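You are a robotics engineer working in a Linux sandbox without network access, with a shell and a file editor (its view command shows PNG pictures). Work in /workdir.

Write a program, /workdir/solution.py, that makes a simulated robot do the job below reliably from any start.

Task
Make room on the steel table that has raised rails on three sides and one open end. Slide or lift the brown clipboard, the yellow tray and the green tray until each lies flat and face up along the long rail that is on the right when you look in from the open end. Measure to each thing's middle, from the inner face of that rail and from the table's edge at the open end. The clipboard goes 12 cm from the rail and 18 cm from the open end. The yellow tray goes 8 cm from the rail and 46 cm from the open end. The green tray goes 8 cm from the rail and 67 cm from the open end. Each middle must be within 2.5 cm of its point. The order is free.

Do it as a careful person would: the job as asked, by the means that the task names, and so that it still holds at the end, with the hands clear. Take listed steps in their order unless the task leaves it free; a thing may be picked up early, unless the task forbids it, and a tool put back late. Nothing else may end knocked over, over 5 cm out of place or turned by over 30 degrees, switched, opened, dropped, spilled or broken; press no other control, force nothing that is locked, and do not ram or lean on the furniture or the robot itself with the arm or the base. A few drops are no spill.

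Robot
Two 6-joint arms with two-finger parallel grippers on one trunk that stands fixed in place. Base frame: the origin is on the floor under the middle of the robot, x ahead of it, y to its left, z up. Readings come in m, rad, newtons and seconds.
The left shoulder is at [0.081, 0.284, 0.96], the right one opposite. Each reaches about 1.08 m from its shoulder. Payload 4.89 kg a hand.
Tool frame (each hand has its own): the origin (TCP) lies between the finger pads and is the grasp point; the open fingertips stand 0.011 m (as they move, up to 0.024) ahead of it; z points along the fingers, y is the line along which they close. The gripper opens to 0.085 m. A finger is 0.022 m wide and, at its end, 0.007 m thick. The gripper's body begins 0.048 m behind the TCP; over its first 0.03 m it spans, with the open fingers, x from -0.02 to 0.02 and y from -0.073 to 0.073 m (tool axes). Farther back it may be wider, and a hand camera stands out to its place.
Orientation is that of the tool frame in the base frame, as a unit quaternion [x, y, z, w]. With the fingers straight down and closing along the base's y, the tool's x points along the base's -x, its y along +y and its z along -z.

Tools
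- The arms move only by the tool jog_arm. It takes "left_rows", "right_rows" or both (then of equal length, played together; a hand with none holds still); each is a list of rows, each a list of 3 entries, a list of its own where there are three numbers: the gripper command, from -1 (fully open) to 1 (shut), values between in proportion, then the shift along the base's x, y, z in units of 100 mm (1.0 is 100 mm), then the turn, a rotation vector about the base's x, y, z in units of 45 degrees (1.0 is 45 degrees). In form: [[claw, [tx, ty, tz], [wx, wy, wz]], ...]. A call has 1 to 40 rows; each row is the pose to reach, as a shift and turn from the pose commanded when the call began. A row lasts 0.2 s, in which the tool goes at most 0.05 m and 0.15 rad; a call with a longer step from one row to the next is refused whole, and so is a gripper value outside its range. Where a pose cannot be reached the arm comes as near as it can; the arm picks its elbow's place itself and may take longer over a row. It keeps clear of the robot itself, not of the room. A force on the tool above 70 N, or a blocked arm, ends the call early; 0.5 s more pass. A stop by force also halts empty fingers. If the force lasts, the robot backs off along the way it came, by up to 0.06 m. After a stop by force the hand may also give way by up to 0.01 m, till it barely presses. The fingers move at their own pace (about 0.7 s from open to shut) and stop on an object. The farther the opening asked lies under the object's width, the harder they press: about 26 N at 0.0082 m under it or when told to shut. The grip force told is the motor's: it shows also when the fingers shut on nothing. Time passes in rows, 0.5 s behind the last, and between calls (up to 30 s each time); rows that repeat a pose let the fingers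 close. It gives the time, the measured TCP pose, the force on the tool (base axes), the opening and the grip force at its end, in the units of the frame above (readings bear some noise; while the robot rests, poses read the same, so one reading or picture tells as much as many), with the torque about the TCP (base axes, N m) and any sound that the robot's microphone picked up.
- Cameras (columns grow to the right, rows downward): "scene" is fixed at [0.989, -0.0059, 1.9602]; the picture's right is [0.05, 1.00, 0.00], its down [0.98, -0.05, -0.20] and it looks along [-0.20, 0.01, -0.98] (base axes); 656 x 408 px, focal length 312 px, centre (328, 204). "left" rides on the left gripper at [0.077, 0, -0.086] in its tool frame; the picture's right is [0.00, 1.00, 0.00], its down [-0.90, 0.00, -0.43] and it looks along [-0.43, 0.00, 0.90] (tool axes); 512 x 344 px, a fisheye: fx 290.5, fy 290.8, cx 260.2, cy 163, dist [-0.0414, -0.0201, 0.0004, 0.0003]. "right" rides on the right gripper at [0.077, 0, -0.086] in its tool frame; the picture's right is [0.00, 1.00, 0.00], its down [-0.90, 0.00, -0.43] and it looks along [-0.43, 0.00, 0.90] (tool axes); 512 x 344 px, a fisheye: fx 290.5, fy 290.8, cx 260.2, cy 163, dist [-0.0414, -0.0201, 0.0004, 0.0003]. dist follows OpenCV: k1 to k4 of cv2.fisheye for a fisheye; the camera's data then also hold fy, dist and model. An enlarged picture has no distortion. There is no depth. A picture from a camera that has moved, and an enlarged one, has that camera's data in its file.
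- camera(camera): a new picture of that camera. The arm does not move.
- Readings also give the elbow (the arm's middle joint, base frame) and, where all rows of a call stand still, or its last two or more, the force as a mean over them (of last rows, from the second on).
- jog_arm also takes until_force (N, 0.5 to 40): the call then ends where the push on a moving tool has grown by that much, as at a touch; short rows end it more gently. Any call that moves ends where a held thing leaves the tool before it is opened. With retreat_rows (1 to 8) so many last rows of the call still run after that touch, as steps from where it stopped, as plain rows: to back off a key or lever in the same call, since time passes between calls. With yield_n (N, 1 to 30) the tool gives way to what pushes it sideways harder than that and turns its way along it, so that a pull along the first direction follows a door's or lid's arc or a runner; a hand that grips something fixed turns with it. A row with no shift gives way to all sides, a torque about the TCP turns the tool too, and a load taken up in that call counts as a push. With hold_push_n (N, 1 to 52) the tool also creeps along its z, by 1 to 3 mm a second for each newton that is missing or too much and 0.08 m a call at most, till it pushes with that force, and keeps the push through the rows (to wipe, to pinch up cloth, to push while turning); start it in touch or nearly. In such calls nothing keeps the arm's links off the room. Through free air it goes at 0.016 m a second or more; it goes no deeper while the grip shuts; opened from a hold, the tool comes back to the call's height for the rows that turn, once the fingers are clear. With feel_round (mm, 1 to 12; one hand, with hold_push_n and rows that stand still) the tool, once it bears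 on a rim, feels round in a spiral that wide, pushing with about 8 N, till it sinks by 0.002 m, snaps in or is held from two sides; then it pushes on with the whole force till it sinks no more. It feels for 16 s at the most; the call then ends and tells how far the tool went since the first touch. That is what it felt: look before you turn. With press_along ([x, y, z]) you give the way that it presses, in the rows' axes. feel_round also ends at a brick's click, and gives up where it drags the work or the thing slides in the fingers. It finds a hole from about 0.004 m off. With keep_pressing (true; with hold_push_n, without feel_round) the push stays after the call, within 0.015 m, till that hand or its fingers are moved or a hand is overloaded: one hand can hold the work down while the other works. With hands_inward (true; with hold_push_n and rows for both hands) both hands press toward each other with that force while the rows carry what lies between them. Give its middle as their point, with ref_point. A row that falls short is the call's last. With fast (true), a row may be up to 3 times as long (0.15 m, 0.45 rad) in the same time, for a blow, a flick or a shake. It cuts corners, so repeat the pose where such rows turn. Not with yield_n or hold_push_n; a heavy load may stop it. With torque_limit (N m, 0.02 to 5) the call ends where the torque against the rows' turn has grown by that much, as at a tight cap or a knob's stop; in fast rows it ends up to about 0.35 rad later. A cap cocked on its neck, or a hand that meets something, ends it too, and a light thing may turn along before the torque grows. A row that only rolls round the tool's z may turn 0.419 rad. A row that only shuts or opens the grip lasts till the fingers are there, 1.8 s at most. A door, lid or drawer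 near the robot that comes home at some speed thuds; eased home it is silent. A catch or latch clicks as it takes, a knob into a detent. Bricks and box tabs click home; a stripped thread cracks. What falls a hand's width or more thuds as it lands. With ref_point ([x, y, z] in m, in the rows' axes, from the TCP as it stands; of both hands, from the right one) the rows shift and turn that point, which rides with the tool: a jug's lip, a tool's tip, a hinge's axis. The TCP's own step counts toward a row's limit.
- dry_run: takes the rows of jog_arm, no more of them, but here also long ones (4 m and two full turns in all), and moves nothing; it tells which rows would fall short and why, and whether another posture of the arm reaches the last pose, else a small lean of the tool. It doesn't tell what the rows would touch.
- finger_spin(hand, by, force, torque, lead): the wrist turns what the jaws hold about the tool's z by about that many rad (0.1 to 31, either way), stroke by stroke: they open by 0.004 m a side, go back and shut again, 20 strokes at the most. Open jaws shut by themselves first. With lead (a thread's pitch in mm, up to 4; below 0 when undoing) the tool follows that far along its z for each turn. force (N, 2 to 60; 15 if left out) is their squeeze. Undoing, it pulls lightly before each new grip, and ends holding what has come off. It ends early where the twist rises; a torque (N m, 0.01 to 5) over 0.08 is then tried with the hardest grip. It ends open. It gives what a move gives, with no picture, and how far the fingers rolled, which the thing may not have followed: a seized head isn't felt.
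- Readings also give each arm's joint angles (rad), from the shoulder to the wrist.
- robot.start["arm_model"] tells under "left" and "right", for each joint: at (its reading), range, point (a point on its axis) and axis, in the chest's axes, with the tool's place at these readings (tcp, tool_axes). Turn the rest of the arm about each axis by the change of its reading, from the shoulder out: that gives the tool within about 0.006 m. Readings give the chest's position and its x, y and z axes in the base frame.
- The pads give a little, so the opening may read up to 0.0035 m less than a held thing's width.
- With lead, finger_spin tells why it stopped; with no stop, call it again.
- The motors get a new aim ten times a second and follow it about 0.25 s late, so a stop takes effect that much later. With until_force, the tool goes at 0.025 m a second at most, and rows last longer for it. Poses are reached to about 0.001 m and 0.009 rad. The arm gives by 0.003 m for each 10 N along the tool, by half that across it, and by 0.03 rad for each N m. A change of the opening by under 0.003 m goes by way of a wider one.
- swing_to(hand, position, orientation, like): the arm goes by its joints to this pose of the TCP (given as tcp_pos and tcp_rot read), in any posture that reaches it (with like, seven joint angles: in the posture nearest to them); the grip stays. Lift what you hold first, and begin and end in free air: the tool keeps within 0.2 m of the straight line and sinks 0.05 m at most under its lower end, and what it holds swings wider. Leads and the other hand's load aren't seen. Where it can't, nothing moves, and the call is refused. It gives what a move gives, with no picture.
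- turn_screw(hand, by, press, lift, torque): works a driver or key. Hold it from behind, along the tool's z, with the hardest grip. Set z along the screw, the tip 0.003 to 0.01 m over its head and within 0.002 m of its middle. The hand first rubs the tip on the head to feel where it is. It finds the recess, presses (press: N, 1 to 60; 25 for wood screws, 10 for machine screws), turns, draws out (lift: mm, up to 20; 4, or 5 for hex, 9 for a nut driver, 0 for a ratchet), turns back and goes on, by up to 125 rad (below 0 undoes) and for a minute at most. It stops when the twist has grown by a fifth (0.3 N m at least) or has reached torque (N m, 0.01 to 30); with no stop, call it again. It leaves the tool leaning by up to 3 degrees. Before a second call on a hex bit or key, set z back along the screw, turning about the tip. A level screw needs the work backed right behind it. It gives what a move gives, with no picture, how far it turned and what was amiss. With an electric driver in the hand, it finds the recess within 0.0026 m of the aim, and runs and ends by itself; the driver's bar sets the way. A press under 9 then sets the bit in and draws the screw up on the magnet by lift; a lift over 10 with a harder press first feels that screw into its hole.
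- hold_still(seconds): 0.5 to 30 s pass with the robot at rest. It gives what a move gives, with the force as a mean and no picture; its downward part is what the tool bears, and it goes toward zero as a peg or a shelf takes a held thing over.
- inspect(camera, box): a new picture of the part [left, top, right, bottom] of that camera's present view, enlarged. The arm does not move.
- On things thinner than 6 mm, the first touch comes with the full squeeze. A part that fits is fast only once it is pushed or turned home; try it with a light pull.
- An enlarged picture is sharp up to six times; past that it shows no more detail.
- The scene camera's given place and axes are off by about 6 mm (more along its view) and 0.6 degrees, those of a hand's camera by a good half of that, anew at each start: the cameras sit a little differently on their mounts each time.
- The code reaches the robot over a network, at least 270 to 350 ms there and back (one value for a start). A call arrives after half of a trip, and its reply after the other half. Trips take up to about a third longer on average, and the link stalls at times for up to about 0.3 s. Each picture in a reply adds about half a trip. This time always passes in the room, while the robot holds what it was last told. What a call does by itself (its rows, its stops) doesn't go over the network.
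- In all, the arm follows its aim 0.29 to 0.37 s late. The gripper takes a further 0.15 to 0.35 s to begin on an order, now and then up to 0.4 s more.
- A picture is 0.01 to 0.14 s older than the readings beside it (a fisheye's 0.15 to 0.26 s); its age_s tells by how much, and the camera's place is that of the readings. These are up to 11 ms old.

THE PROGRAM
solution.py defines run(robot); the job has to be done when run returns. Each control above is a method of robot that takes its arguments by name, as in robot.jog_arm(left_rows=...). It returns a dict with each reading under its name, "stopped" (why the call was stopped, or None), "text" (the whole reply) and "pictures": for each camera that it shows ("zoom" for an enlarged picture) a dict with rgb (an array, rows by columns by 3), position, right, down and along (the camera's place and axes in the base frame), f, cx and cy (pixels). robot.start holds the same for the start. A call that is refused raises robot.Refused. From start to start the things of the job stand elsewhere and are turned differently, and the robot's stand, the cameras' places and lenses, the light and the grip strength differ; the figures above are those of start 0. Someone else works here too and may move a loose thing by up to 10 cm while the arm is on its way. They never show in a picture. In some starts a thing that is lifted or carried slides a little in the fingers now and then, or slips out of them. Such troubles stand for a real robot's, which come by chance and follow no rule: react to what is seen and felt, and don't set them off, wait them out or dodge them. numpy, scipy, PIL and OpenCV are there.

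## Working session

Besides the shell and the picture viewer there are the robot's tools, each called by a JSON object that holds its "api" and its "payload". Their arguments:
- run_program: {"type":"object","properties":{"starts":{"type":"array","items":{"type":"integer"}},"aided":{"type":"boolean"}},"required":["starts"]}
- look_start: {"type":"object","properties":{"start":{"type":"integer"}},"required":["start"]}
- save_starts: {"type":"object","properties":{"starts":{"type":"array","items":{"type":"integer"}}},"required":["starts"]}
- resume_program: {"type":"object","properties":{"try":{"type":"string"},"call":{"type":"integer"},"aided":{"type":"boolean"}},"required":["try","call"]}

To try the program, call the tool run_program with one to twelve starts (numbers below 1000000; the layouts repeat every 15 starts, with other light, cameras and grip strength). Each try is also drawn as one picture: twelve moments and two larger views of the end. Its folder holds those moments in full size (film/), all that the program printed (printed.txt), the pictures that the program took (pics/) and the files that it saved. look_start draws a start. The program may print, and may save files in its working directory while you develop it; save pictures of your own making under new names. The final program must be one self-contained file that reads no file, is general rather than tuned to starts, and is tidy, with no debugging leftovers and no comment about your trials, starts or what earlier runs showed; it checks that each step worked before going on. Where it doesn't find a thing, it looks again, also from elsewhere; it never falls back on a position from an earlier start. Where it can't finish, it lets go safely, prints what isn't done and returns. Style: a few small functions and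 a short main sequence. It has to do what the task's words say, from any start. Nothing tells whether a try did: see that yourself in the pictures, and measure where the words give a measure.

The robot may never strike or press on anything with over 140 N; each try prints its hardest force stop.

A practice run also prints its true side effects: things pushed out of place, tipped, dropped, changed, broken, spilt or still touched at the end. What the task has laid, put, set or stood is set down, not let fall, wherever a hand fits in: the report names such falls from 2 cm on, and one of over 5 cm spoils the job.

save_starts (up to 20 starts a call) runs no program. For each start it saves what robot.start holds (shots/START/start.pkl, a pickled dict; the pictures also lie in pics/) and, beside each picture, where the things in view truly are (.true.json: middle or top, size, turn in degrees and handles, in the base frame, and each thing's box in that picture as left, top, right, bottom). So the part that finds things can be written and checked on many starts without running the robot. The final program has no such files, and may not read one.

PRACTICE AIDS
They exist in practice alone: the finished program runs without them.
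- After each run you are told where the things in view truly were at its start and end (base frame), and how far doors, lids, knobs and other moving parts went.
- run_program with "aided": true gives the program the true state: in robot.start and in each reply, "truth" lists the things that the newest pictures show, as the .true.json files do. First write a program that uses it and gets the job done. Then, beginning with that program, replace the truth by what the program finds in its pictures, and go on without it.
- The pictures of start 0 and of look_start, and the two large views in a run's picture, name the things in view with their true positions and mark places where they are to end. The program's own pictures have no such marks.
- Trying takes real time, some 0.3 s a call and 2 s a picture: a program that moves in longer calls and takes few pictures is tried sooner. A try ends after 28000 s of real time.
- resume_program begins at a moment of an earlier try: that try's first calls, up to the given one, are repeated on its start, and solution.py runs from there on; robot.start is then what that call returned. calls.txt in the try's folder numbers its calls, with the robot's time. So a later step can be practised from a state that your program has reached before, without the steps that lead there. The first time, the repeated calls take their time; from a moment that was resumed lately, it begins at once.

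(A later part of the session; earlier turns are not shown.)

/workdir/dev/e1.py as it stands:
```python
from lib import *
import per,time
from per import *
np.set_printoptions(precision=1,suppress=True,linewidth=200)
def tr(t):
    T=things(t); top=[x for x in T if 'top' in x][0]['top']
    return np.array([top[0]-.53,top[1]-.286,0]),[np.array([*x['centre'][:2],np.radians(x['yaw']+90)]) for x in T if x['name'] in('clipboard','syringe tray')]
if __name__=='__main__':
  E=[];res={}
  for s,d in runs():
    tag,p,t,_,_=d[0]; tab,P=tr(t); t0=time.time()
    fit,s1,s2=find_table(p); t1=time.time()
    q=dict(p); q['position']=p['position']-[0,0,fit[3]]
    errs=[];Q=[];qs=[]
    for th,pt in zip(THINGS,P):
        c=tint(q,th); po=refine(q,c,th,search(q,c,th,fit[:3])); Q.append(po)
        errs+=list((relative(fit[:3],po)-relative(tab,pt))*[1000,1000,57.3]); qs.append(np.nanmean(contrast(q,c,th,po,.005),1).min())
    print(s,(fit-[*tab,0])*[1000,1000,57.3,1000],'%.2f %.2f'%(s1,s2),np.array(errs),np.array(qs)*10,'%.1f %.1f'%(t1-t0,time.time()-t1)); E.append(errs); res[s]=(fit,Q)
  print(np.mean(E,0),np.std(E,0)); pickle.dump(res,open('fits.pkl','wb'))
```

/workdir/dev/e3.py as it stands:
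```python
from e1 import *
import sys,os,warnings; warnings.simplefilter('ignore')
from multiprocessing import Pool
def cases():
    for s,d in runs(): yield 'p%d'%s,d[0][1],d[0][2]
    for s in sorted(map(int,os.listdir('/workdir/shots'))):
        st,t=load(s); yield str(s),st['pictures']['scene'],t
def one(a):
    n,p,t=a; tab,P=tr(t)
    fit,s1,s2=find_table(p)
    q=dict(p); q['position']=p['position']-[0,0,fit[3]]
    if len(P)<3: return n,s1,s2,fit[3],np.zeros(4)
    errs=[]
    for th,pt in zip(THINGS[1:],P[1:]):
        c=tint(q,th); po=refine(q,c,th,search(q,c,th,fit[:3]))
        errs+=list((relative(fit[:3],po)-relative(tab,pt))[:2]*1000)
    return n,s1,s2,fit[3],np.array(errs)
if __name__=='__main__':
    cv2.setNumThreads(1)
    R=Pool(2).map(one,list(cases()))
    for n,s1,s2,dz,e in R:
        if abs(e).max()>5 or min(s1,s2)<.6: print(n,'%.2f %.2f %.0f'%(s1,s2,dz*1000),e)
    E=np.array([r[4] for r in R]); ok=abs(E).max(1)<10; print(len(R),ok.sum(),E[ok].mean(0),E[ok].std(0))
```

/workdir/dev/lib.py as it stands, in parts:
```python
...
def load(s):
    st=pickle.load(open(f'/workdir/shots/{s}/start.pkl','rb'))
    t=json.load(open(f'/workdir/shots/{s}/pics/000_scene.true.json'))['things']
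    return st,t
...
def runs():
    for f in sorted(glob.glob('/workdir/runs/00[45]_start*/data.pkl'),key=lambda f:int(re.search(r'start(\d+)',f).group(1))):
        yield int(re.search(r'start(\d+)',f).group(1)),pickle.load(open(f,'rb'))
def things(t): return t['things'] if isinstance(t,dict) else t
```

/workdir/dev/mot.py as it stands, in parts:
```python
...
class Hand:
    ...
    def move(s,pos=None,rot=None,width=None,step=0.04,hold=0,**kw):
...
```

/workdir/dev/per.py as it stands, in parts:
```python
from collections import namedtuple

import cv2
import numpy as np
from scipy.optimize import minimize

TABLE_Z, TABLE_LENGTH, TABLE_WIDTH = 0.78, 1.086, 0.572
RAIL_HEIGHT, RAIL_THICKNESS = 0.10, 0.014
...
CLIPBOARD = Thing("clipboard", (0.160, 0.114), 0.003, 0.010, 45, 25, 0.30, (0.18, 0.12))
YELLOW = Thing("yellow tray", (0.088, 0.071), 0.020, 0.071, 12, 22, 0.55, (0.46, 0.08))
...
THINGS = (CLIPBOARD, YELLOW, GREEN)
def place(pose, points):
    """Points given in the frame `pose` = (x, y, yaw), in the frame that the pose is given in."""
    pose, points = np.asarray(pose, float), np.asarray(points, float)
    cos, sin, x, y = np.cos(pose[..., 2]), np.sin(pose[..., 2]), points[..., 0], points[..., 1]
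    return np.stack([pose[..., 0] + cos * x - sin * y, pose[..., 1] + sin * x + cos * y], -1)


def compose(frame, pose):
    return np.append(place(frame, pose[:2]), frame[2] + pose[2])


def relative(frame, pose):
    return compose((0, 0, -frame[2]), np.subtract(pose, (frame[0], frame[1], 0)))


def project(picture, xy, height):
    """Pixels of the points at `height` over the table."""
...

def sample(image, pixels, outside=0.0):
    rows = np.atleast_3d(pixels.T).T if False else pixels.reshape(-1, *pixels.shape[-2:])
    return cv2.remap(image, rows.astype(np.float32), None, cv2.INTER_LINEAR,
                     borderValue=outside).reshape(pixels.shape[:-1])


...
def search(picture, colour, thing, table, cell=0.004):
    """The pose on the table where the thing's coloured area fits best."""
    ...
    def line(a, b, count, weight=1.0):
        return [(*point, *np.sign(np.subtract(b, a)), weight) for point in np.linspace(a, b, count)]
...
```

View /workdir/pics/z.png

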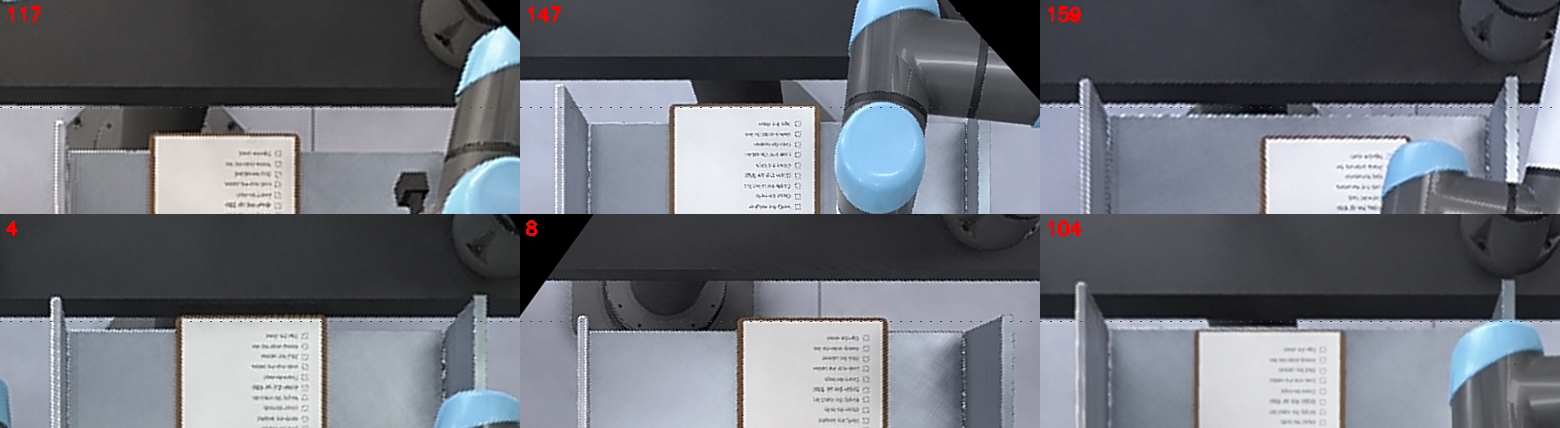

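```bash
cd /workdir; cat dev/per.py dev/mot.py > solution.py; sed -i 's/^        print(r\[.time_s.\].*$/        pass/' solution.py; cat >> solution.py <<'E'
def run(robot):
    st=dict(robot.start); L=Hand(robot,'left',st); Rt=Hand(robot,'right',st)
    L.move([0.5,0.64,1.12]); Rt.move([0.5,-0.52,1.12])
    r=robot.camera(camera='scene'); p=r['pictures']['scene']; T=r['truth']; T=T['things'] if isinstance(T,dict) else T
    out=dict(whole=p,truth=T)
    top=[t for t in T if 'top' in t][0]['top']; tab=np.array([top[0]-.53,top[1]-.286,0])
    def zoom(u0,u1,v0,v1):
        px=project(p,place(tab,[(u0,v0),(u0,v1),(u1,v0),(u1,v1)]),0.03)
        px=np.clip(px,0,(656,408))
        return robot.inspect(camera='scene',box=[int(v) for v in (*px.min(0),*px.max(0))])['pictures']['zoom']
    out['end']=zoom(-.1,.15,-.04,.61); out['corner']=zoom(-.1,.15,-.06,.25)
    c=relative(tab,[*[t for t in T if t['name']=='clipboard'][0]['centre'][:2],0])
    out['clip']=zoom(c[0]-.22,c[0]+.22,c[1]-.22,c[1]+.22)
    pickle.dump(out,open('zoom.pkl','wb'))
E
```

```text
(no output)
```

{"api": "run_program", "payload": {"starts": [117,147,159,4,8,104,124,144,158,28,6,11], "aided": true}}

```text
start 117: the program ran to its end; ended at 8 s after 6 calls; force stops 0; side effects: none; picture: runs/009_start117/film.png
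truly, at the start (base frame, m): clipboard middle [0.385, 0.056, 0.789], turned -90.0 degrees; collecting table top [0.78, 0.105, 0.78], turned -90.0 degrees; syringe tray middle [0.734, -0.018, 0.79], turned -90.0 degrees; syringe tray middle [0.874, 0.15, 0.79], turned -90.0 degrees
truly, at the end (base frame, m): clipboard middle [0.385, 0.056, 0.789], turned -90.0 degrees; collecting table top [0.78, 0.105, 0.78], turned -90.0 degrees; syringe tray middle [0.734, -0.018, 0.79], turned -90.0 degrees; syringe tray middle [0.874, 0.15, 0.79], turned -90.0 degrees

start 147: the program ran to its end; ended at 8 s after 6 calls; force stops 0; side effects: none; picture: runs/009_start147/film.png
truly, at the start (base frame, m): clipboard middle [0.385, 0.056, 0.789], turned -90.0 degrees; collecting table top [0.78, 0.105, 0.78], turned -90.0 degrees; syringe tray middle [0.734, -0.018, 0.79], turned -90.0 degrees; syringe tray middle [0.874, 0.15, 0.79], turned -90.0 degrees
truly, at the end (base frame, m): clipboard middle [0.385, 0.056, 0.789], turned -90.0 degrees; collecting table top [0.78, 0.105, 0.78], turned -90.0 degrees; syringe tray middle [0.734, -0.018, 0.79], turned -90.0 degrees; syringe tray middle [0.874, 0.15, 0.79], turned -90.0 degrees

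start 159: the program ran to its end; ended at 8 s after 6 calls; force stops 0; side effects: none; picture: runs/009_start159/film.png
truly, at the start (base frame, m): clipboard middle [0.394, 0.162, 0.789], turned -90.0 degrees; collecting table top [0.73, 0.105, 0.78], turned -90.0 degrees; syringe tray middle [0.665, 0.031, 0.79], turned -90.0 degrees; syringe tray middle [1.0, 0.075, 0.79], turned -90.0 degrees
truly, at the end (base frame, m): clipboard middle [0.394, 0.162, 0.789], turned -90.0 degrees; collecting table top [0.73, 0.105, 0.78], turned -90.0 degrees; syringe tray middle [0.665, 0.031, 0.79], turned -90.0 degrees; syringe tray middle [1.0, 0.075, 0.79], turned -90.0 degrees

start 4: the program ran to its end; ended at 8 s after 6 calls; force stops 0; side effects: none; picture: runs/009_start4/film.png
truly, at the start (base frame, m): clipboard middle [0.341, 0.048, 0.789], turned -90.0 degrees; collecting table top [0.73, 0.055, 0.78], turned -90.0 degrees; syringe tray middle [0.689, 0.012, 0.79], turned -90.0 degrees; syringe tray middle [0.777, 0.179, 0.79], turned -90.0 degrees
truly, at the end (base frame, m): clipboard middle [0.341, 0.048, 0.789], turned -90.0 degrees; collecting table top [0.73, 0.055, 0.78], turned -90.0 degrees; syringe tray middle [0.689, 0.012, 0.79], turned -90.0 degrees; syringe tray middle [0.777, 0.179, 0.79], turned -90.0 degrees

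start 8: the program ran to its end; ended at 8 s after 6 calls; force stops 0; side effects: none; picture: runs/009_start8/film.png
truly, at the start (base frame, m): clipboard middle [0.391, 0.159, 0.789], turned -90.0 degrees; collecting table top [0.78, 0.105, 0.78], turned -90.0 degrees; syringe tray middle [0.72, -0.022, 0.79], turned -90.0 degrees; syringe tray middle [0.948, 0.231, 0.79], turned -90.0 degrees
truly, at the end (base frame, m): clipboard middle [0.391, 0.159, 0.789], turned -90.0 degrees; collecting table top [0.78, 0.105, 0.78], turned -90.0 degrees; syringe tray middle [0.72, -0.022, 0.79], turned -90.0 degrees; syringe tray middle [0.948, 0.231, 0.79], turned -90.0 degrees

start 104: the program ran to its end; ended at 8 s after 6 calls; force stops 0; side effects: none; picture: runs/009_start104/film.png
truly, at the start (base frame, m): clipboard middle [0.365, 0.062, 0.789], turned -90.0 degrees; collecting table top [0.73, 0.105, 0.78], turned -90.0 degrees; syringe tray middle [0.704, 0.013, 0.79], turned -90.0 degrees; syringe tray middle [0.813, 0.27, 0.79], turned -90.0 degrees
truly, at the end (base frame, m): clipboard middle [0.365, 0.062, 0.789], turned -90.0 degrees; collecting table top [0.73, 0.105, 0.78], turned -90.0 degrees; syringe tray middle [0.704, 0.013, 0.79], turned -90.0 degrees; syringe tray middle [0.813, 0.27, 0.79], turned -90.0 degrees

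start 124: the program ran to its end; ended at 8 s after 6 calls; force stops 0; side effects: none; picture: runs/009_start124/film.png
truly, at the start (base frame, m): clipboard middle [0.341, 0.048, 0.789], turned -90.0 degrees; collecting table top [0.73, 0.055, 0.78], turned -90.0 degrees; syringe tray middle [0.689, 0.012, 0.79], turned -90.0 degrees; syringe tray middle [0.777, 0.179, 0.79], turned -90.0 degrees
truly, at the end (base frame, m): clipboard middle [0.341, 0.048, 0.789], turned -90.0 degrees; collecting table top [0.73, 0.055, 0.78], turned -90.0 degrees; syringe tray middle [0.689, 0.012, 0.79], turned -90.0 degrees; syringe tray middle [0.777, 0.179, 0.79], turned -90.0 degrees

start 144: the program ran to its end; ended at 8 s after 6 calls; force stops 0; side effects: none; picture: runs/009_start144/film.png
truly, at the start (base frame, m): clipboard middle [0.394, 0.162, 0.789], turned -90.0 degrees; collecting table top [0.73, 0.105, 0.78], turned -90.0 degrees; syringe tray middle [0.665, 0.031, 0.79], turned -90.0 degrees; syringe tray middle [1.0, 0.075, 0.79], turned -90.0 degrees
truly, at the end (base frame, m): clipboard middle [0.394, 0.162, 0.789], turned -90.0 degrees; collecting table top [0.73, 0.105, 0.78], turned -90.0 degrees; syringe tray middle [0.665, 0.031, 0.79], turned -90.0 degrees; syringe tray middle [1.0, 0.075, 0.79], turned -90.0 degrees

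start 158: the program ran to its end; ended at 8 s after 6 calls; force stops 0; side effects: none; picture: runs/009_start158/film.png
truly, at the start (base frame, m): clipboard middle [0.391, 0.159, 0.789], turned -90.0 degrees; collecting table top [0.78, 0.105, 0.78], turned -90.0 degrees; syringe tray middle [0.72, -0.022, 0.79], turned -90.0 degrees; syringe tray middle [0.948, 0.231, 0.79], turned -90.0 degrees
truly, at the end (base frame, m): clipboard middle [0.391, 0.159, 0.789], turned -90.0 degrees; collecting table top [0.78, 0.105, 0.78], turned -90.0 degrees; syringe tray middle [0.72, -0.022, 0.79], turned -90.0 degrees; syringe tray middle [0.948, 0.231, 0.79], turned -90.0 degrees

start 28: the program ran to its end; ended at 8 s after 6 calls; force stops 0; side effects: none; picture: runs/009_start28/film.png
truly, at the start (base frame, m): clipboard middle [0.567, -0.058, 0.789], turned -90.0 degrees; collecting table top [0.83, 0.105, 0.78], turned -90.0 degrees; syringe tray middle [0.833, -0.006, 0.79], turned -90.0 degrees; syringe tray middle [1.022, 0.113, 0.79], turned -90.0 degrees
truly, at the end (base frame, m): clipboard middle [0.567, -0.058, 0.789], turned -90.0 degrees; collecting table top [0.83, 0.105, 0.78], turned -90.0 degrees; syringe tray middle [0.833, -0.006, 0.79], turned -90.0 degrees; syringe tray middle [1.022, 0.113, 0.79], turned -90.0 degrees

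start 6: the program ran to its end; ended at 9 s after 6 calls; force stops 0; side effects: none; picture: runs/009_start6/film.png
truly, at the start (base frame, m): clipboard middle [0.43, 0.225, 0.789], turned -90.0 degrees; collecting table top [0.78, 0.055, 0.78], turned -90.0 degrees; syringe tray middle [0.742, -0.002, 0.79], turned -90.0 degrees; syringe tray middle [1.005, 0.172, 0.79], turned -90.0 degrees
truly, at the end (base frame, m): clipboard middle [0.43, 0.225, 0.789], turned -90.0 degrees; collecting table top [0.78, 0.055, 0.78], turned -90.0 degrees; syringe tray middle [0.742, -0.002, 0.79], turned -90.0 degrees; syringe tray middle [1.005, 0.172, 0.79], turned -90.0 degrees

start 11: the program ran to its end; ended at 8 s after 6 calls; force stops 0; side effects: none; picture: runs/009_start11/film.png
truly, at the start (base frame, m): clipboard middle [0.589, 0.244, 0.789], turned -90.0 degrees; collecting table top [0.78, 0.105, 0.78], turned -90.0 degrees; syringe tray middle [0.744, 0.013, 0.79], turned -90.0 degrees; syringe tray middle [0.981, 0.077, 0.79], turned -90.0 degrees
truly, at the end (base frame, m): clipboard middle [0.589, 0.244, 0.789], turned -90.0 degrees; collecting table top [0.78, 0.105, 0.78], turned -90.0 degrees; syringe tray middle [0.744, 0.013, 0.79], turned -90.0 degrees; syringe tray middle [0.981, 0.077, 0.79], turned -90.0 degrees
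```

```bash
cd /workdir/dev; cat >> lib.py <<'E'
def zooms():
    for f in sorted(glob.glob('/workdir/runs/*/zoom.pkl'),key=lambda f:int(re.search(r'start(\d+)',f).group(1))):
        yield int(re.search(r'start(\d+)',f).group(1)),pickle.load(open(f,'rb'))
E
cat > v3.py <<'E'
from e1 import *
ims=[]
for s,d in zooms():
    tab,P=tr(d['truth']); p=d['end']
    g=np.stack(np.meshgrid(np.arange(-.12,.08,.0015),np.arange(-.08,.66,.0015),indexing='ij'),-1)
    m=cv2.remap(p['rgb'],project(p,place(tab,g),0.).astype(np.float32),None,cv2.INTER_CUBIC)
    cv2.putText(m,'%d %.1f'%(s,p['f']/d['whole']['f']),(5,20),0,.6,(255,0,0),2); ims.append(m)
cv2.imwrite('/workdir/pics/z.png',np.vstack([np.hstack(ims[i:i+3]) for i in (0,3,6,9)])[:,:,::-1])
E
python3 v3.py
```

```text
(no output)
```

View /workdir/pics/z.png

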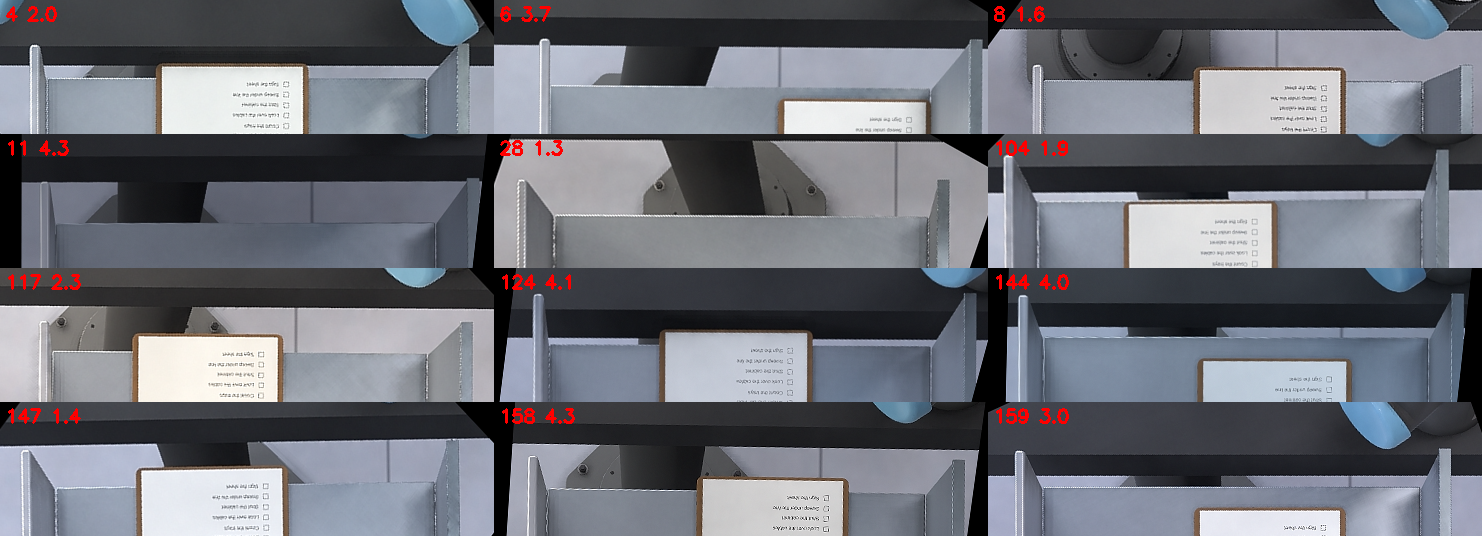

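```bash
cd /workdir/dev; python3 - <<'E'
s=open('per.py').read()
s=s[:s.index('def sample')]+'''def sample(image, pixels):
    """The image's values at these pixels; NaN outside it."""
    rows = pixels.reshape(-1, *pixels.shape[-2:]).astype(np.float32)
    return cv2.remap(image, rows, None, cv2.INTER_LINEAR, borderValue=np.nan).reshape(pixels.shape[:-1])


def grid(x_range, y_range, cell):
    return np.stack(np.meshgrid(np.arange(*x_range, cell), np.arange(*y_range, cell), indexing="ij"), -1)


def climb(score, start, steps):
    """The nearest maximum of `score`."""
    simplex = np.vstack([np.zeros(len(steps)), np.eye(len(steps))])
    best = minimize(lambda d: -score(start + d * steps), simplex[0], method="Nelder-Mead",
                    options=dict(initial_simplex=simplex, xatol=0.02, fatol=1))
    return start + best.x * steps


def depth_inside(half, pose, points):
    """How far the points lie inside the rectangle at `pose`; negative outside."""
    return np.min(half - np.abs(place((0, 0, -pose[2]), points - pose[:2])), -1)


# ---------------------------------------------------------------- finding the things

def tint(picture, thing):
    """How much each pixel has of the thing's colour, 0 to 1; NaN where it is as dark as the fingers."""
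    rgb = cv2.GaussianBlur(picture["rgb"].astype(np.float32), (0, 0), 0.7)
    log = np.log(rgb + 8)
    colour = log[..., :2] - log[..., 1:]
    lit = rgb.max(-1) > 0.4 * np.median(rgb)
    colour -= np.median(colour[lit & (np.abs(colour + 0.06).max(-1) < 0.16)], axis=0)
    off_hue = np.abs(np.degrees(np.arctan2(colour[..., 0], colour[..., 1])) - thing.hue)
    strength = np.clip(np.linalg.norm(colour, axis=-1) / thing.chroma * 1.3 - 0.3, 0, 1)
    return np.where(lit, strength * np.clip(3 - 3 * off_hue / thing.hue_span, 0, 1), np.nan).astype(np.float32)


def contrast(picture, colour, thing, pose, reach=0.004):
    """How much the colour drops across the thing's outline, by side and point; NaN where hidden."""
    normals = np.array([(1, 0), (-1, 0), (0, 1), (0, -1)])[:, None]
    points = (normals + np.linspace(-0.85, 0.85, 30)[:, None] * normals[..., ::-1]) * thing.half
    eye = relative(pose, (*picture["position"][:2], 0))[:2]
    height = thing.height * (((eye - points) * normals).sum(-1) < 0)
    inner, outer = (sample(colour, project(picture, place(pose, points + step * normals), height))
                    for step in (-reach, reach))
    return inner - outer


def search(picture, colour, thing, table, cell=0.004):
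    """The pose on the table where the thing's coloured area fits best."""
    size = cell * round((np.hypot(*thing.half) + 0.02) / cell)
    area = grid((-size - 0.1, TABLE_LENGTH + size), (-size, TABLE_WIDTH + size), cell)
    view = np.nan_to_num(sample(colour, project(picture, place(table, area), thing.height / 2)))
    view[np.abs(area[..., 1] - TABLE_WIDTH / 2) > TABLE_WIDTH / 2 + 0.02] = 0
    patch = grid((-size, size + cell / 2), (-size, size + cell / 2), cell)
    best = (-np.inf, None)
    for yaw in np.radians(np.arange(-90, 90, 3)):
        depth = depth_inside(thing.half, np.array([0, 0, yaw]), patch)
        template = np.where((depth > 0) & (depth < thing.rim), 1, -0.5 * (depth > -0.015) * (depth < thing.rim + 0.01))
        _, score, _, (column, row) = cv2.minMaxLoc(cv2.matchTemplate(view, template.astype(np.float32), cv2.TM_CCORR))
        if score > best[0]:
            best = (score, (*(area[row, column] + size), yaw))
    return compose(table, best[1])


def fit_outline(picture, colour, thing, pose):
    for reach in (0.008, 0.003):
        pose = climb(lambda p: np.nansum(contrast(picture, colour, thing, p, reach)), pose, (reach, reach, 5 * reach))
    return pose, np.nan_to_num(contrast(picture, colour, thing, pose)).mean(1)


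# ---------------------------------------------------------------- finding the table

def brightness(picture):
    return cv2.GaussianBlur(np.log(picture["rgb"].mean(-1, dtype=np.float32) + 8), (0, 0), 0.8)


def rail_edges(far_rail):
    """Points on the rails' edges in the table's frame, each with the edge's direction."""
    points = []
    for out, z in ((0, 0), (0, RAIL_HEIGHT), (RAIL_THICKNESS, RAIL_HEIGHT)):
        points += [(x, y, z, 1, 0) for x in np.linspace(0.1, TABLE_LENGTH - 0.1, 30) for y in (-out, TABLE_WIDTH + out)]
        points += [(TABLE_LENGTH + out, y, z, 0, 1) for y in np.linspace(0.02, TABLE_WIDTH - 0.02, 30) if far_rail]
    return np.array(points)


def rail_score(picture, slopes, edges, fits):
    """How well the rails' edges show in the picture for each fit (x, y, yaw, scale), 0 to 1."""
    fits = np.atleast_2d(fits)[:, None]
    scale = fits[..., 3]
    a, b = (project(picture, place(fits, points * scale[..., None]), edges[:, 2] * scale)
            for points in (edges[:, :2], edges[:, :2] + 0.002 * edges[:, 3:]))
    way = (b - a) / (np.linalg.norm(b - a, axis=-1, keepdims=True) + 1e-9)
    across = np.abs(sample(slopes[1], a) * way[..., 1] - sample(slopes[0], a) * way[..., 0])
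    return np.nan_to_num(across / (across + 0.02), nan=0.45).mean(-1)


def fit_rails(picture, trials, far_rail):
    """The best of the trial fits (x, y, yaw, scale), refined in all but x, and its score."""
    score = partial(rail_score, picture, np.gradient(brightness(picture)), rail_edges(far_rail))
    best = trials[np.argsort(-np.concatenate([score(part) for part in np.array_split(trials, 20)]))[:5]]
    fits = [climb(lambda f: score(f)[0], fit, np.array([0, 0.003, 0.005, 0.005])) for fit in best]
    scores = score(fits)
    return fits[np.argmax(scores)], scores.max()


def open_edge(picture, table, poses, cell=0.001):
    """How far along `table` the last crosswise edge before the bare steel lies."""
    area = grid((-0.15, 0.25), (0.015, TABLE_WIDTH - 0.015), cell)
    points = place(table, area)
    view = sample(brightness(picture), project(picture, points, 0))
    slope = np.abs(cv2.blur(np.gradient(view, axis=0), (21, 3)))
    bare = np.isfinite(slope)
    for thing, pose in poses.items():
        bare &= depth_inside(thing.half, pose, points) < -0.018
    profile = np.where(bare, slope / (slope + KK), 0).sum(1) / (bare.sum(1) + 30)
    return area[:,0,0],profile
KK=0.004
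'''
s=s.replace('from collections import namedtuple','from collections import namedtuple\nfrom functools import partial\nfrom itertools import product')
open('per.py','w').write(s)
E
cat > e4.py <<'E'
from e1 import *
import warnings; warnings.simplefilter('ignore')
from scipy.signal import find_peaks
np.set_printoptions(precision=2)
out={}
for s,d in zooms():
    tab,P=tr(d['truth']); p=d['whole']; t0=time.time()
    trials=np.array(list(product([.25],np.arange(-.6,.1,.004),np.arange(-.16,.161,.008),np.arange(.97,1.031,.015))))
    fit,sc=fit_rails(p,trials,False)
    poses={}
    for th in THINGS:
        q=d['clip'] if th is CLIPBOARD else p
        c=tint(q,th); poses[th],ev=fit_outline(q,c,th,search(q,c,th,fit[:3]))
        if th is CLIPBOARD: e0=ev
    u,pr=open_edge(d['end'],fit[:3],poses)
    pk,_=find_peaks(pr,height=.3,prominence=.08)
    off=(relative(fit[:3],poses[YELLOW])[0]-relative(tab,P[1])[0]*fit[3])
    print(s,'%.2f %.3f'%(sc,fit[3]),e0,[(int((u[k]-off)*1000),round(float(pr[k]),2)) for k in pk][-5:],'clean %.2f'%pr[u>off+.02].max(),'%.1f'%(time.time()-t0))
E
python3 e4.py
```

```text
4 0.77 1.000 [ 0. -0.  1.  1.] [(-45, 0.89), (-21, 0.71), (-16, 0.89), (2, 0.83), (7, 0.54)] clean 0.28 5.0
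6 0.74 1.007 [ 0.   -0.05  0.99  1.  ] [(-97, 0.92), (-54, 0.91), (4, 0.87)] clean 0.30 4.7
8 0.76 1.006 [0.99 0.98 1.   1.  ] [(-76, 0.71), (-71, 0.89), (-26, 0.47), (-8, 0.48), (5, 0.87)] clean 0.27 5.2
11 0.77 1.001 [1.   0.86 1.   1.  ] [(-95, 0.86), (-56, 0.91), (6, 0.83), (128, 0.36)] clean 0.36 4.5
28 0.65 0.983 [0.99 0.9  1.   0.98] [(-148, 0.9), (-113, 0.88), (-46, 0.46), (-2, 0.88), (2, 0.83)] clean 0.27 3.5
104 0.69 0.984 [0.98 0.11 1.   1.  ] [(-64, 0.92), (-31, 0.58), (-25, 0.92), (-11, 0.8), (-5, 0.57)] clean 0.28 4.5
117 0.77 0.997 [1.   0.61 1.   0.96] [(-89, 0.89), (-60, 0.92), (6, 0.83)] clean 0.27 3.9
124 0.70 1.015 [0.   0.01 1.   1.  ] [(-20, 0.58), (-15, 0.58), (-2, 0.89), (2, 0.64), (7, 0.84)] clean 0.33 3.4
144 0.71 1.011 [-0.08  0.87  1.    1.  ] [(-75, 0.31), (-49, 0.92), (-13, 0.92), (1, 0.88), (7, 0.69)] clean 0.26 4.0
147 0.69 0.980 [0. 0. 1. 1.] [(-108, 0.91), (-77, 0.64), (-72, 0.91), (-39, 0.43), (-6, 0.67)] clean 0.24 4.8
158 0.74 1.008 [1.   0.89 1.   1.  ] [(-110, 0.31), (-89, 0.9), (-58, 0.92), (-15, 0.37), (7, 0.85)] clean 0.25 5.2
159 0.76 0.996 [1.   0.84 1.   1.  ] [(-46, 0.91), (-28, 0.52), (-14, 0.92), (2, 0.81)] clean 0.30 5.1
```

```bash
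cd /workdir/dev; python3 - <<'E'
s=open('per.py').read()
a=s.index('def contrast'); b=s.index('def search')
s=s[:a]+'''def contrast(picture, colour, thing, poses):
    """How much the colour drops across each of the thing's four sides, at each of some nearby poses."""
    normals = np.array([(1, 0), (-1, 0), (0, 1), (0, -1)])[:, None]
    points = (normals + np.linspace(-0.85, 0.85, 30)[:, None] * normals[..., ::-1]) * thing.half
    eye = relative(poses[0], (*picture["position"][:2], 0))[:2]
    height = thing.height * (((eye - points) * normals).sum(-1) < 0)
    drop = sum(-np.sign(step) * sample(colour, project(picture, place(poses[:, None, None], points + step * normals), height))
               for step in (-0.004, -0.0015, 0.0015, 0.004))
    return np.nan_to_num(drop / 2).mean(-1)


'''+s[b:]
a=s.index('def fit_outline'); b=s.index('# ---------------------------------------------------------------- finding the table')
s=s[:a]+'''def fit_outline(picture, colour, thing, pose):
    """The best pose near this one, and how clearly each side shows there."""
    shifts = np.arange(-0.018, 0.019, 0.003)
    trials = pose + np.array(list(product(shifts, shifts, np.radians([-3, -1.5, 0, 1.5, 3]))))
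    pose = trials[np.argmax(contrast(picture, colour, thing, trials).sum(1))]
    pose = climb(lambda p: contrast(picture, colour, thing, p[None]).sum(), pose, np.array([0.002, 0.002, 0.01]))
    return pose, contrast(picture, colour, thing, pose[None])[0]


'''+s[b:]
a=s.index('    return area[:,0,0],profile')
s=s[:a]+'''    peaks, _ = find_peaks(profile, height=0.5, prominence=0.08)
    return area[peaks[-1], 0, 0] - 0.002 if len(peaks) else None
'''
s=s.replace('KK','0.004').replace('from scipy.optimize import minimize','from scipy.optimize import minimize\nfrom scipy.signal import find_peaks')
open('per.py','w').write(s)
E
cat > e4.py <<'E'
from e1 import *
import warnings; warnings.simplefilter('ignore')
np.set_printoptions(precision=1)
for s,d in zooms():
    tab,P=tr(d['truth']); p=d['whole']; t0=time.time()
    trials=np.array(list(product([.25],np.arange(-.6,.1,.004),np.arange(-.16,.161,.008),np.arange(.97,1.031,.015))))
    fit,sc=fit_rails(p,trials,False)
    def loc(f):
        poses={};E=[]
        for th in THINGS:
            q=f(d['clip'] if th is CLIPBOARD else p)
            c=tint(q,th); poses[th],ev=fit_outline(q,c,th,search(q,c,th,fit[:3])); E.append(ev.min())
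        return poses,np.array(E)
    poses,E=loc(lambda q:q)
    u=open_edge(d['end'],fit[:3],poses)
    fit[:2]=place(fit,(u,0))
    trials=fit+np.array(list(product([0],np.arange(-.01,.0101,.002),[0],np.arange(-.03,.031,.002))))
    s0=fit[3]; fit,sc2=fit_rails(p,trials,True)
    C=np.array([*fit[:2],TABLE_Z]); poses,E2=loc(lambda q:dict(q,position=C+(q['position']-C)/fit[3]))
    print(s,'%.2f %.2f %.3f %.3f'%(sc,sc2,s0,fit[3]),E*10,E2*10,*[(relative(fit[:3],poses[th])-relative(tab,pt))*[1000,1000,57] for th,pt in zip(THINGS,P)])
E
python3 e4.py
cat > e5.py <<'E'
from e1 import *
import warnings; warnings.simplefilter('ignore')
np.set_printoptions(precision=1)
A=[];B=[];C=[]
for s,d in runs():
    tab,P=tr(d[0][2]); k=-1; line=[]
    for tag,p,t,pos,_ in d:
        if tag=='hover': k+=1
        if tag not in('hover','low'): continue
        th=THINGS[k]; c=tint(p,th); po,ev=fit_outline(p,c,th,search(p,c,th,tab))
        cand=[np.array([*x['centre'][:2],np.radians(x['yaw']+90)]) for x in things(t) if x['name'][:4]==('clip' if k==0 else 'syri')]
        if not cand: line.append('none'); continue
        e=min(((po-x)*[1000,1000,57] for x in cand),key=lambda e:abs(e[:2]).sum())
        (A if tag=='hover' else B).append(e)
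        if tag=='hover': eh=e
        else: C.append(e-eh)
        if abs(e).max()>8 or min(ev[:2].max(),ev[2:].max())<.5: print(s,tag,th.name,e,ev*10)
for M in A,B,C:
    M=np.array(M); ok=abs(M).max(1)<15; print(len(M),ok.sum(),M[ok].mean(0),M[ok].std(0))
E
python3 e5.py
```

```text
4 0.77 0.76 1.000 0.995 [0.  6.5 6.7] [0.  6.7 6.7] [-2.9 -0.3 -0.1] [-2.5 -0.1  0.1] [-1.7  1.3  0.2]
6 0.74 0.76 1.007 1.004 [5.3 4.4 5.6] [5.1 4.2 5.6] [-0.3  0.1  0.4] [-0.7  0.3  0.2] [-0.3  1.5  0.2]
8 0.76 0.73 1.006 0.999 [8.1 5.7 6.8] [8.2 5.9 6.8] [-2.3 -5.2  0.3] [-0.7 -2.5  0.4] [-1.3 -1.1  0.3]
11 0.77 0.79 1.001 1.000 [7.3 4.6 5.2] [7.3 4.6 5.2] [-2.6 -1.1  0.3] [-3.1 -2.6  0.7] [-2.  -0.9  0.1]
28 0.65 0.66 0.983 0.982 [1.5 4.9 6.7] [7.6 7.2 7.5] [-1.9 -0.7  0.3] [-0.2 -0.7  0.3] [-0.   1.   0.3]
104 0.69 0.61 0.984 0.991 [0.3 6.8 6.6] [-2.8  6.7  5.8] [ 2.3  8.9 -0.1] [ 5.7  5.7 -0.2] [ 9.7 10.3 -0.1]
117 0.77 0.73 0.997 0.991 [2.8 5.  5.9] [5.1 5.9 6. ] [ 0.4  0.1 -0.2] [-0.7 -0.1 -0.3] [ 0.3 -0.4 -0.1]
124 0.70 0.69 1.015 1.003 [0.  5.1 4.7] [0.  5.  4.8] [-0.5 -5.2 -0.2] [-0.8 -6.5  0. ] [ 0.4 -6.2 -0.1]
144 0.71 0.72 1.011 1.007 [2.8 5.5 5. ] [6.  5.1 5.2] [-3.8  2.8 -0.1] [-2.4  0.4 -0.1] [ 0.4  0.1 -0.1]
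147 0.69 0.61 0.980 1.003 [2.1 7.4 6. ] [2.1 7.2 6.1] [-3.4  0.1 -0. ] [-3.7 -1.  -0. ] [-3.7 -0.9  0.2]
158 0.74 0.72 1.008 1.002 [7.8 5.5 5.4] [7.1 5.3 5.5] [ 0.5  1.3 -0.2] [-2.5 -0.7 -0.1] [-0.9  0.   0. ]
159 0.76 0.68 0.996 0.996 [6.5 5.8 6.4] [7.5 6.1 6.4] [-1.4 -1.   0.3] [-1.  -0.7  0.5] [-0.1  1.5  0.4]
1 hover clipboard [-0.4  1.2 -0.2] [4.5 0.  3.5 6.6]
1 low yellow tray [-13.7  22.3  89.8] [0.  8.3 7.9 0. ]
1 low green tray [-12.7 -16.9 -89.5] [0.  9.9 0.  6.3]
2 hover clipboard [-2.8 -0.1  0.1] [4.6 0.  6.9 7.3]
2 low yellow tray [ -5.7 -10.   11.5] [0.  3.2 0.3 0.8]
2 hover green tray [-17.9  17.1  89.7] [-0.   9.6  8.4  0.1]
2 low green tray [-18.2  18.3  89.4] [ 0.2  9.8  7.6 -0.2]
3 hover clipboard [-1.4 -4.1  0. ] [4.9 0.  7.8 7.6]
3 low green tray [-14.1 -21.4 -89.3] [ 0.   9.8 -0.   6.5]
5 hover clipboard [-2.9  1.1 -0.2] [4.3 0.  4.3 7. ]
5 low yellow tray [-16.1 -16.1 -88.6] [0.  5.8 0.4 8.2]
5 low green tray [-16.8  17.2  89.8] [ 0.  10.   6.5  0. ]
6 low green tray [-21.5 -25.   89.6] [9.  0.  6.4 0. ]
7 low green tray [-14.2  21.7 -89.2] [ 9.1  0.  -0.   3.4]
8 hover clipboard [ 1.6  0.9 -0.5] [4.2 0.  6.7 6.8]
8 low yellow tray [-12.   19.2  89.4] [0.  8.6 8.1 0. ]
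8 low green tray [-9.8 17.5 88.7] [ 0.   9.9  6.6 -0.1]
9 hover clipboard [-4.5  2.7 -0.3] [4.1 0.  4.2 5.4]
9 low green tray [-17.   25.5 -89.5] [ 8.9  0.  -0.   5.9]
10 hover clipboard [ 51.8  43.4 -89.6] [8.1 0.  3.5 0. ]
10 low yellow tray [-14.3 -16.7 -89.2] [ 0.  10.   0.   8.3]
10 low green tray [-14.1 -16.4 -89.4] [0.  9.9 0.  8.8]
11 hover clipboard [-2.8 -7.2  0. ] [3.9 0.  7.8 0. ]
11 low green tray [-8.3 -3.8 -0.4] [2.2 1.2 9.7 0. ]
12 hover clipboard [-7.6 -5.  -0.2] [3.9 0.  7.1 0. ]
12 low yellow tray [ 5.5 19.9 -0.3] [0.  9.6 0.  5.8]
13 hover clipboard [ 3.7 -1.5  0.3] [3.8 0.  7.4 3.1]
13 low yellow tray [-10.2  18.5  90.2] [0.  8.1 8.1 0. ]
13 low green tray [ -9.  -17.1 -89.1] [ 0.   9.8 -0.   5.3]
14 hover clipboard [ 1.8 -0.2  0.1] [4.9 0.  4.8 7.3]
14 low yellow tray [ 3.3 -0.1  0.5] [2.4 8.5 4.5 3.4]
14 low green tray [-12.6 -19.1 -89.3] [ 0.   7.8 -0.   8.2]
15 hover clipboard [26.7 -0.2 -0.1] [0.  0.  4.1 7.2]
15 low yellow tray [-16.6 -18.2 -89.2] [0.  9.9 0.  6.2]
15 low green tray [-16.4 -18.1 -89.1] [ 0.   9.8 -0.   5.9]
17 hover clipboard [ 47.2  48.  -89.5] [ 7.7  0.   3.7 -0. ]
17 low yellow tray [-15.6 -13.7 -89.1] [ 0.  10.   0.   9.2]
17 hover green tray [-19.9  20.3  89.9] [-0.   9.6  8.6  0.1]
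17 low green tray [-17.6  20.3  89.7] [-0.1  9.9  6.3 -0.1]
19 low green tray [-21.6 -16.5 -89.1] [0.  7.2 0.  7.9]
20 hover clipboard [-3.2  3.8 -0. ] [4.4 0.  2.  6.8]
20 low green tray [-14.6  19.7  89.7] [ 0.   9.7  4.8 -0. ]
21 hover clipboard [ 4.4 -3.4 -0.1] [4.2 0.  7.  7.5]
21 low yellow tray [-9.6 14.8 89.7] [0.  8.6 8.  0. ]
21 hover green tray [ 8.3 -3.3 -0.2] [8.  9.4 8.8 9.2]
21 low green tray [-7.2 13.3 88.9] [ 0.  10.   6.5 -0.1]
24 hover clipboard [2.9 2.3 0.1] [4.1 0.  7.8 7.7]
24 low yellow tray [-12.8 -14.2 -89.1] [ 0.  10.   0.   8.7]
24 low green tray [-12.9 -12.9 -87.2] [0.  8.2 0.  6.2]
25 hover clipboard [-5.   1.5 -0.1] [4.5 0.  7.  4.7]
25 low green tray [-18.3  22.8  89.7] [0.  8.2 7.9 0.3]
27 hover clipboard [-1.9  7.  -0.2] [4.4 0.  7.8 7.9]
27 low yellow tray [-17.7 -10.6 -89.1] [ 0.  10.   0.   8.6]
27 low green tray [-17.9 -10.2  89.8] [9.9 0.  8.9 0. ]
28 hover clipboard [-2.4 -5.2  0. ] [4.  0.  7.8 4.4]
28 low yellow tray [-19.1 -20.9  90. ] [10.   0.   7.8  0. ]
28 low green tray [-19.2 -20.7 -89.2] [0.  9.9 0.  4.9]
29 hover clipboard [-8.6  2.1  0.3] [4.1 0.  0.  7.4]
72 67 [-0.4 -0.1  0.1] [3.8 2.9 0.2]
48 16 [-1.4 -1.1  0.8] [3.2 3.1 2.8]
48 18 [-0.8 -0.5  0.5] [3.5 2.6 2.7]
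```

```bash
cd /workdir/dev; cat > v4.py <<'E'
from e1 import *
ims=[]
def show(p,th,name):
    c=tint(p,th); m=np.dstack([np.nan_to_num(c)*255]*2+[np.where(np.isnan(c),120,c*255)]).astype(np.uint8)
    a=np.hstack([cv2.resize(x,(380,250),interpolation=cv2.INTER_AREA) for x in (p['rgb'],m)]); cv2.putText(a,name,(5,20),0,.6,(255,0,0),2); ims.append(a)
Z=dict(zooms()); D=dict(runs())
show(Z[104]['clip'],CLIPBOARD,'z104'); show(Z[147]['clip'],CLIPBOARD,'z147')
for s in (11,15,29,17): show([x for x in D[s] if x[0]=='hover'][0][1],CLIPBOARD,'h%d'%s)
cv2.imwrite('/workdir/pics/z.png',np.vstack([np.hstack(ims[i:i+2]) for i in (0,2,4)])[:,:,::-1])
E
python3 v4.py
```

```text
(no output)
```

View /workdir/pics/z.png

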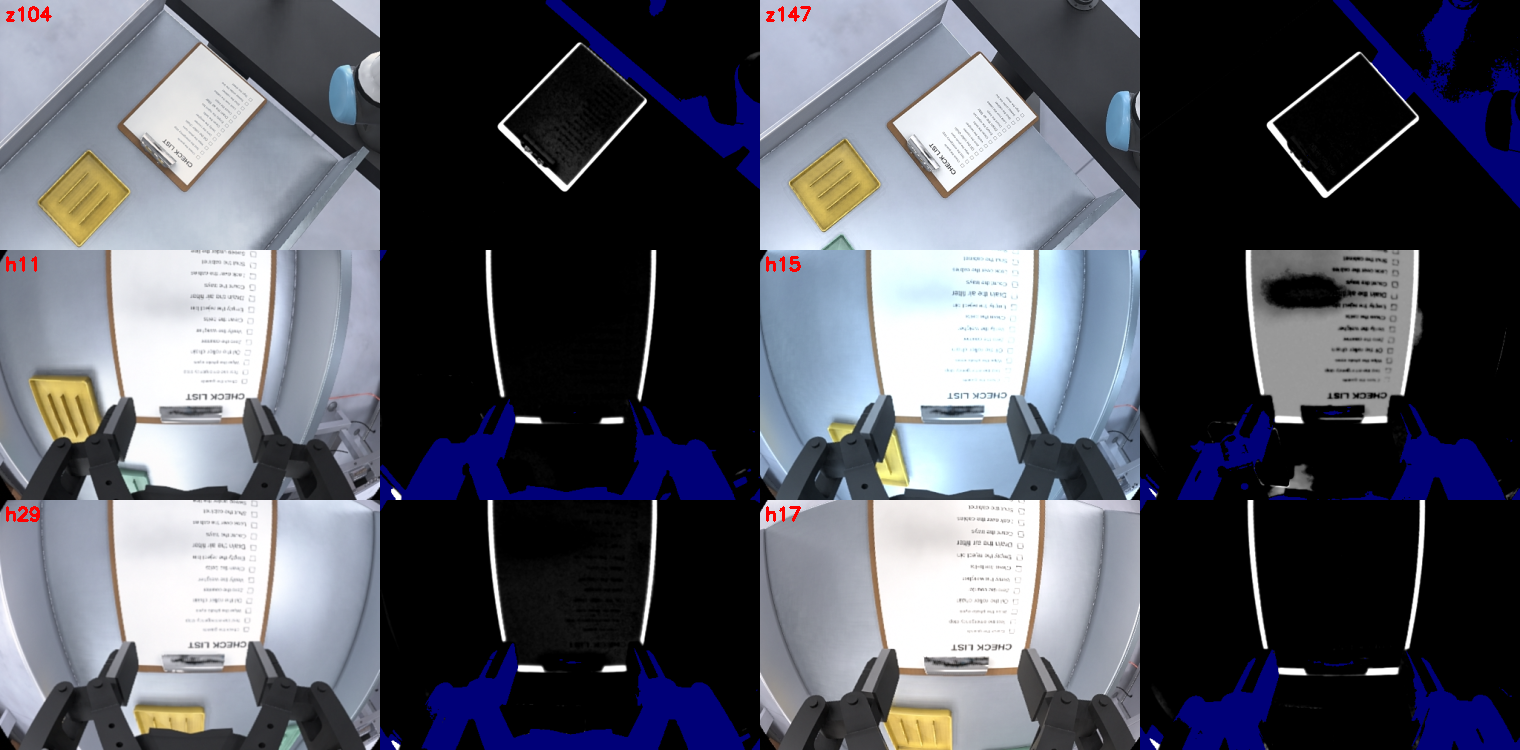

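```bash
cd /workdir/dev; python3 - <<'E'
s=open('per.py').read()
s=s.replace('''    return np.where(lit, strength * np.clip''','''    strength[rgb.min(-1) > 225] = 0
    return np.where(lit, strength * np.clip''')
a=s.index('def contrast'); b=s.index('def search')
s=s[:a]+'''def contrast(picture, colour, thing, fits):
    """How much the colour drops across each of the thing's sides, for nearby fits (x, y, yaw, scale)."""
    normals = np.array([(1, 0), (-1, 0), (0, 1), (0, -1)])[:, None]
    points = (normals + np.linspace(-0.85, 0.85, 30)[:, None] * normals[..., ::-1]) * thing.half
    eye = relative(fits[0, :3], (*picture["position"][:2], 0))[:2]
    height = thing.height * (((eye - points) * normals).sum(-1) < 0)
    fits = fits[:, None, None]
    inner, near, far, outer = (
        sample(colour, project(picture, place(fits, points * fits[..., 3:] + step * normals), height))
        for step in (-0.004, -0.0015, 0.0015, 0.004))
    return np.nan_to_num(inner + near - far - outer).mean(-1) / 2


'''+s[b:]
a=s.index('def fit_outline'); b=s.index('# ---------------------------------------------------------------- finding the table')
s=s[:a]+'''def fit_outline(picture, colour, thing, pose):
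    """The best pose near this one, and how clearly each side shows there."""
    def score(fits):
        return contrast(picture, colour, thing, fits).sum(1) - 40 * (fits[:, 3] - 1) ** 2
    shifts = np.arange(-0.021, 0.022, 0.003)
    trials = np.append(pose, 0) + list(product(shifts, shifts, np.radians([-2, 0, 2]), (0.97, 1, 1.03)))
    fit = climb(lambda f: score(f[None])[0], trials[np.argmax(score(trials))], np.array([0.002, 0.002, 0.01, 0.01]))
    return fit[:3], contrast(picture, colour, thing, fit[None])[0]


'''+s[b:]
open('per.py','w').write(s)
E
cat > pre.py <<'E'
from e3 import *
def pre(a):
    n,p,t=a; tab,P=tr(t)
    if len(P)<3: return None
    Q=[]
    for th,pt in zip(THINGS[1:],P[1:]):
        c=tint(p,th); po,ev=fit_outline(p,c,th,search(p,c,th,tab)); Q.append(po)
        if ev.min()<.3: return None
    return n,p,tab,P[1:],Q
if __name__=='__main__':
    cv2.setNumThreads(1)
    R=[r for r in Pool(2).map(pre,list(cases())+[('z%d'%s,d['whole'],d['truth']) for s,d in zooms()]) if r]; print(len(R)); pickle.dump(R,open('pre.pkl','wb'))
E
python3 pre.py
cat > e6.py <<'E'
from e3 import *
R=pickle.load(open('pre.pkl','rb'))
def mk(p,sig,post,k,neu):
    g=cv2.GaussianBlur(np.log(p["rgb"].mean(-1, dtype=np.float32) + 8), (0, 0), sig); sy,sx=np.gradient(g)
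    J=[cv2.GaussianBlur(m,(0,0),post) if post else m for m in (sx*sx,sx*sy,sy*sy)]
    edges=rail_edges(True)
    def score(fits):
        fits=np.atleast_2d(fits)[:,None]; scale=fits[...,3]
        a,b=(project(p,place(fits,pts*scale[...,None]),edges[:,2]*scale) for pts in (edges[:,:2],edges[:,:2]+.002*edges[:,3:]))
        w=(b-a)/np.linalg.norm(b-a,axis=-1,keepdims=True)
        ac=np.sqrt(np.abs(sample(J[0],a)*w[...,1]**2-2*sample(J[1],a)*w[...,0]*w[...,1]+sample(J[2],a)*w[...,0]**2))
        return np.nan_to_num(ac/(ac+k),nan=neu).mean(-1)
    return score
def one(a):
    (n,p,tab,P,Q),var=a; score=mk(p,*var)
    t0=np.array([*(tab[:2]+Q[0][:2]-P[0][:2]),(Q[0][2]+Q[1][2])/2])
    # open edge from the true distance, assuming the true scale is near 1
    trials=np.array([*t0,0])+list(product([0],np.arange(-.024,.025,.003),np.arange(-.024,.025,.006),np.arange(.964,1.037,.006)))
    d=relative(tab,P[0])[0]; trials[:,0]=Q[0][0]-d*trials[:,3]+relative(tab,P[0])[1]*trials[:,2]
    def sc(f):
        f=f.copy(); f[0]=Q[0][0]-d*f[3]+relative(tab,P[0])[1]*f[2]; return score(f)[0]
    fits=[climb(sc,f,np.array([0,.002,.004,.004])) for f in trials[np.argsort(-score(trials))[:3]]]
    f=max(fits,key=sc)
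    e=[(relative(f[:3],q)[1]/f[3]-relative(tab,pt)[1])*1000 for q,pt in zip(Q,P)]
    e.append((np.linalg.norm(Q[1][:2]-Q[0][:2])/f[3]/np.linalg.norm(P[1][:2]-P[0][:2])-1)*1000)
    return e+[sc(f)*100]
if __name__=='__main__':
    cv2.setNumThreads(1); pool=Pool(2)
    for var in eval(sys.argv[1]):
        E=np.array(pool.map(one,[(r,var) for r in R]))
        print(var,E.mean(0),E.std(0),abs(E).max(0),E[:,3].min().round(),[R[i][0] for i in np.where(abs(E[:,:2]).max(1)>5)[0]],flush=True)
E
python3 e6.py "[(.8,0,.02,.45),(.6,0.8,.02,.5),(.6,0.8,.05,.35),(.6,1.2,.05,.35),(.6,0.8,.1,.25),(.8,0,.06,.3)]"
```

```text
113
(0.8, 0, 0.02, 0.45) [-0.5  0.   2.4 75.8] [1.2 1.1 2.1 5.1] [ 5.1  6.   8.4 84.5] 61.0 ['156']
(0.6, 0.8, 0.02, 0.5) [-0.4  0.1  3.1 79.3] [1.4 1.3 2.2 4.8] [ 5.9  5.6  9.8 86.5] 65.0 ['131']
(0.6, 0.8, 0.05, 0.35) [-0.2  0.2  2.8 63.7] [1.1 1.1 2.  5. ] [ 4.1  5.6  9.  73.8] 51.0 ['156']
(0.6, 1.2, 0.05, 0.35) [-0.1  0.6  4.5 63.5] [1.7 1.4 2.4 5.1] [ 5.   4.9 10.6 74. ] 50.0 ['102']
(0.6, 0.8, 0.1, 0.25) [-0.1  0.3  2.5 49. ] [1.  0.9 2.  4.6] [ 4.3  5.6  8.7 60.2] 38.0 ['156']
(0.8, 0, 0.06, 0.3) [-0.3  0.2  2.4 56.2] [1.1 1.2 2.2 5. ] [ 5.2  6.1  9.8 66.6] 44.0 ['156']
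```

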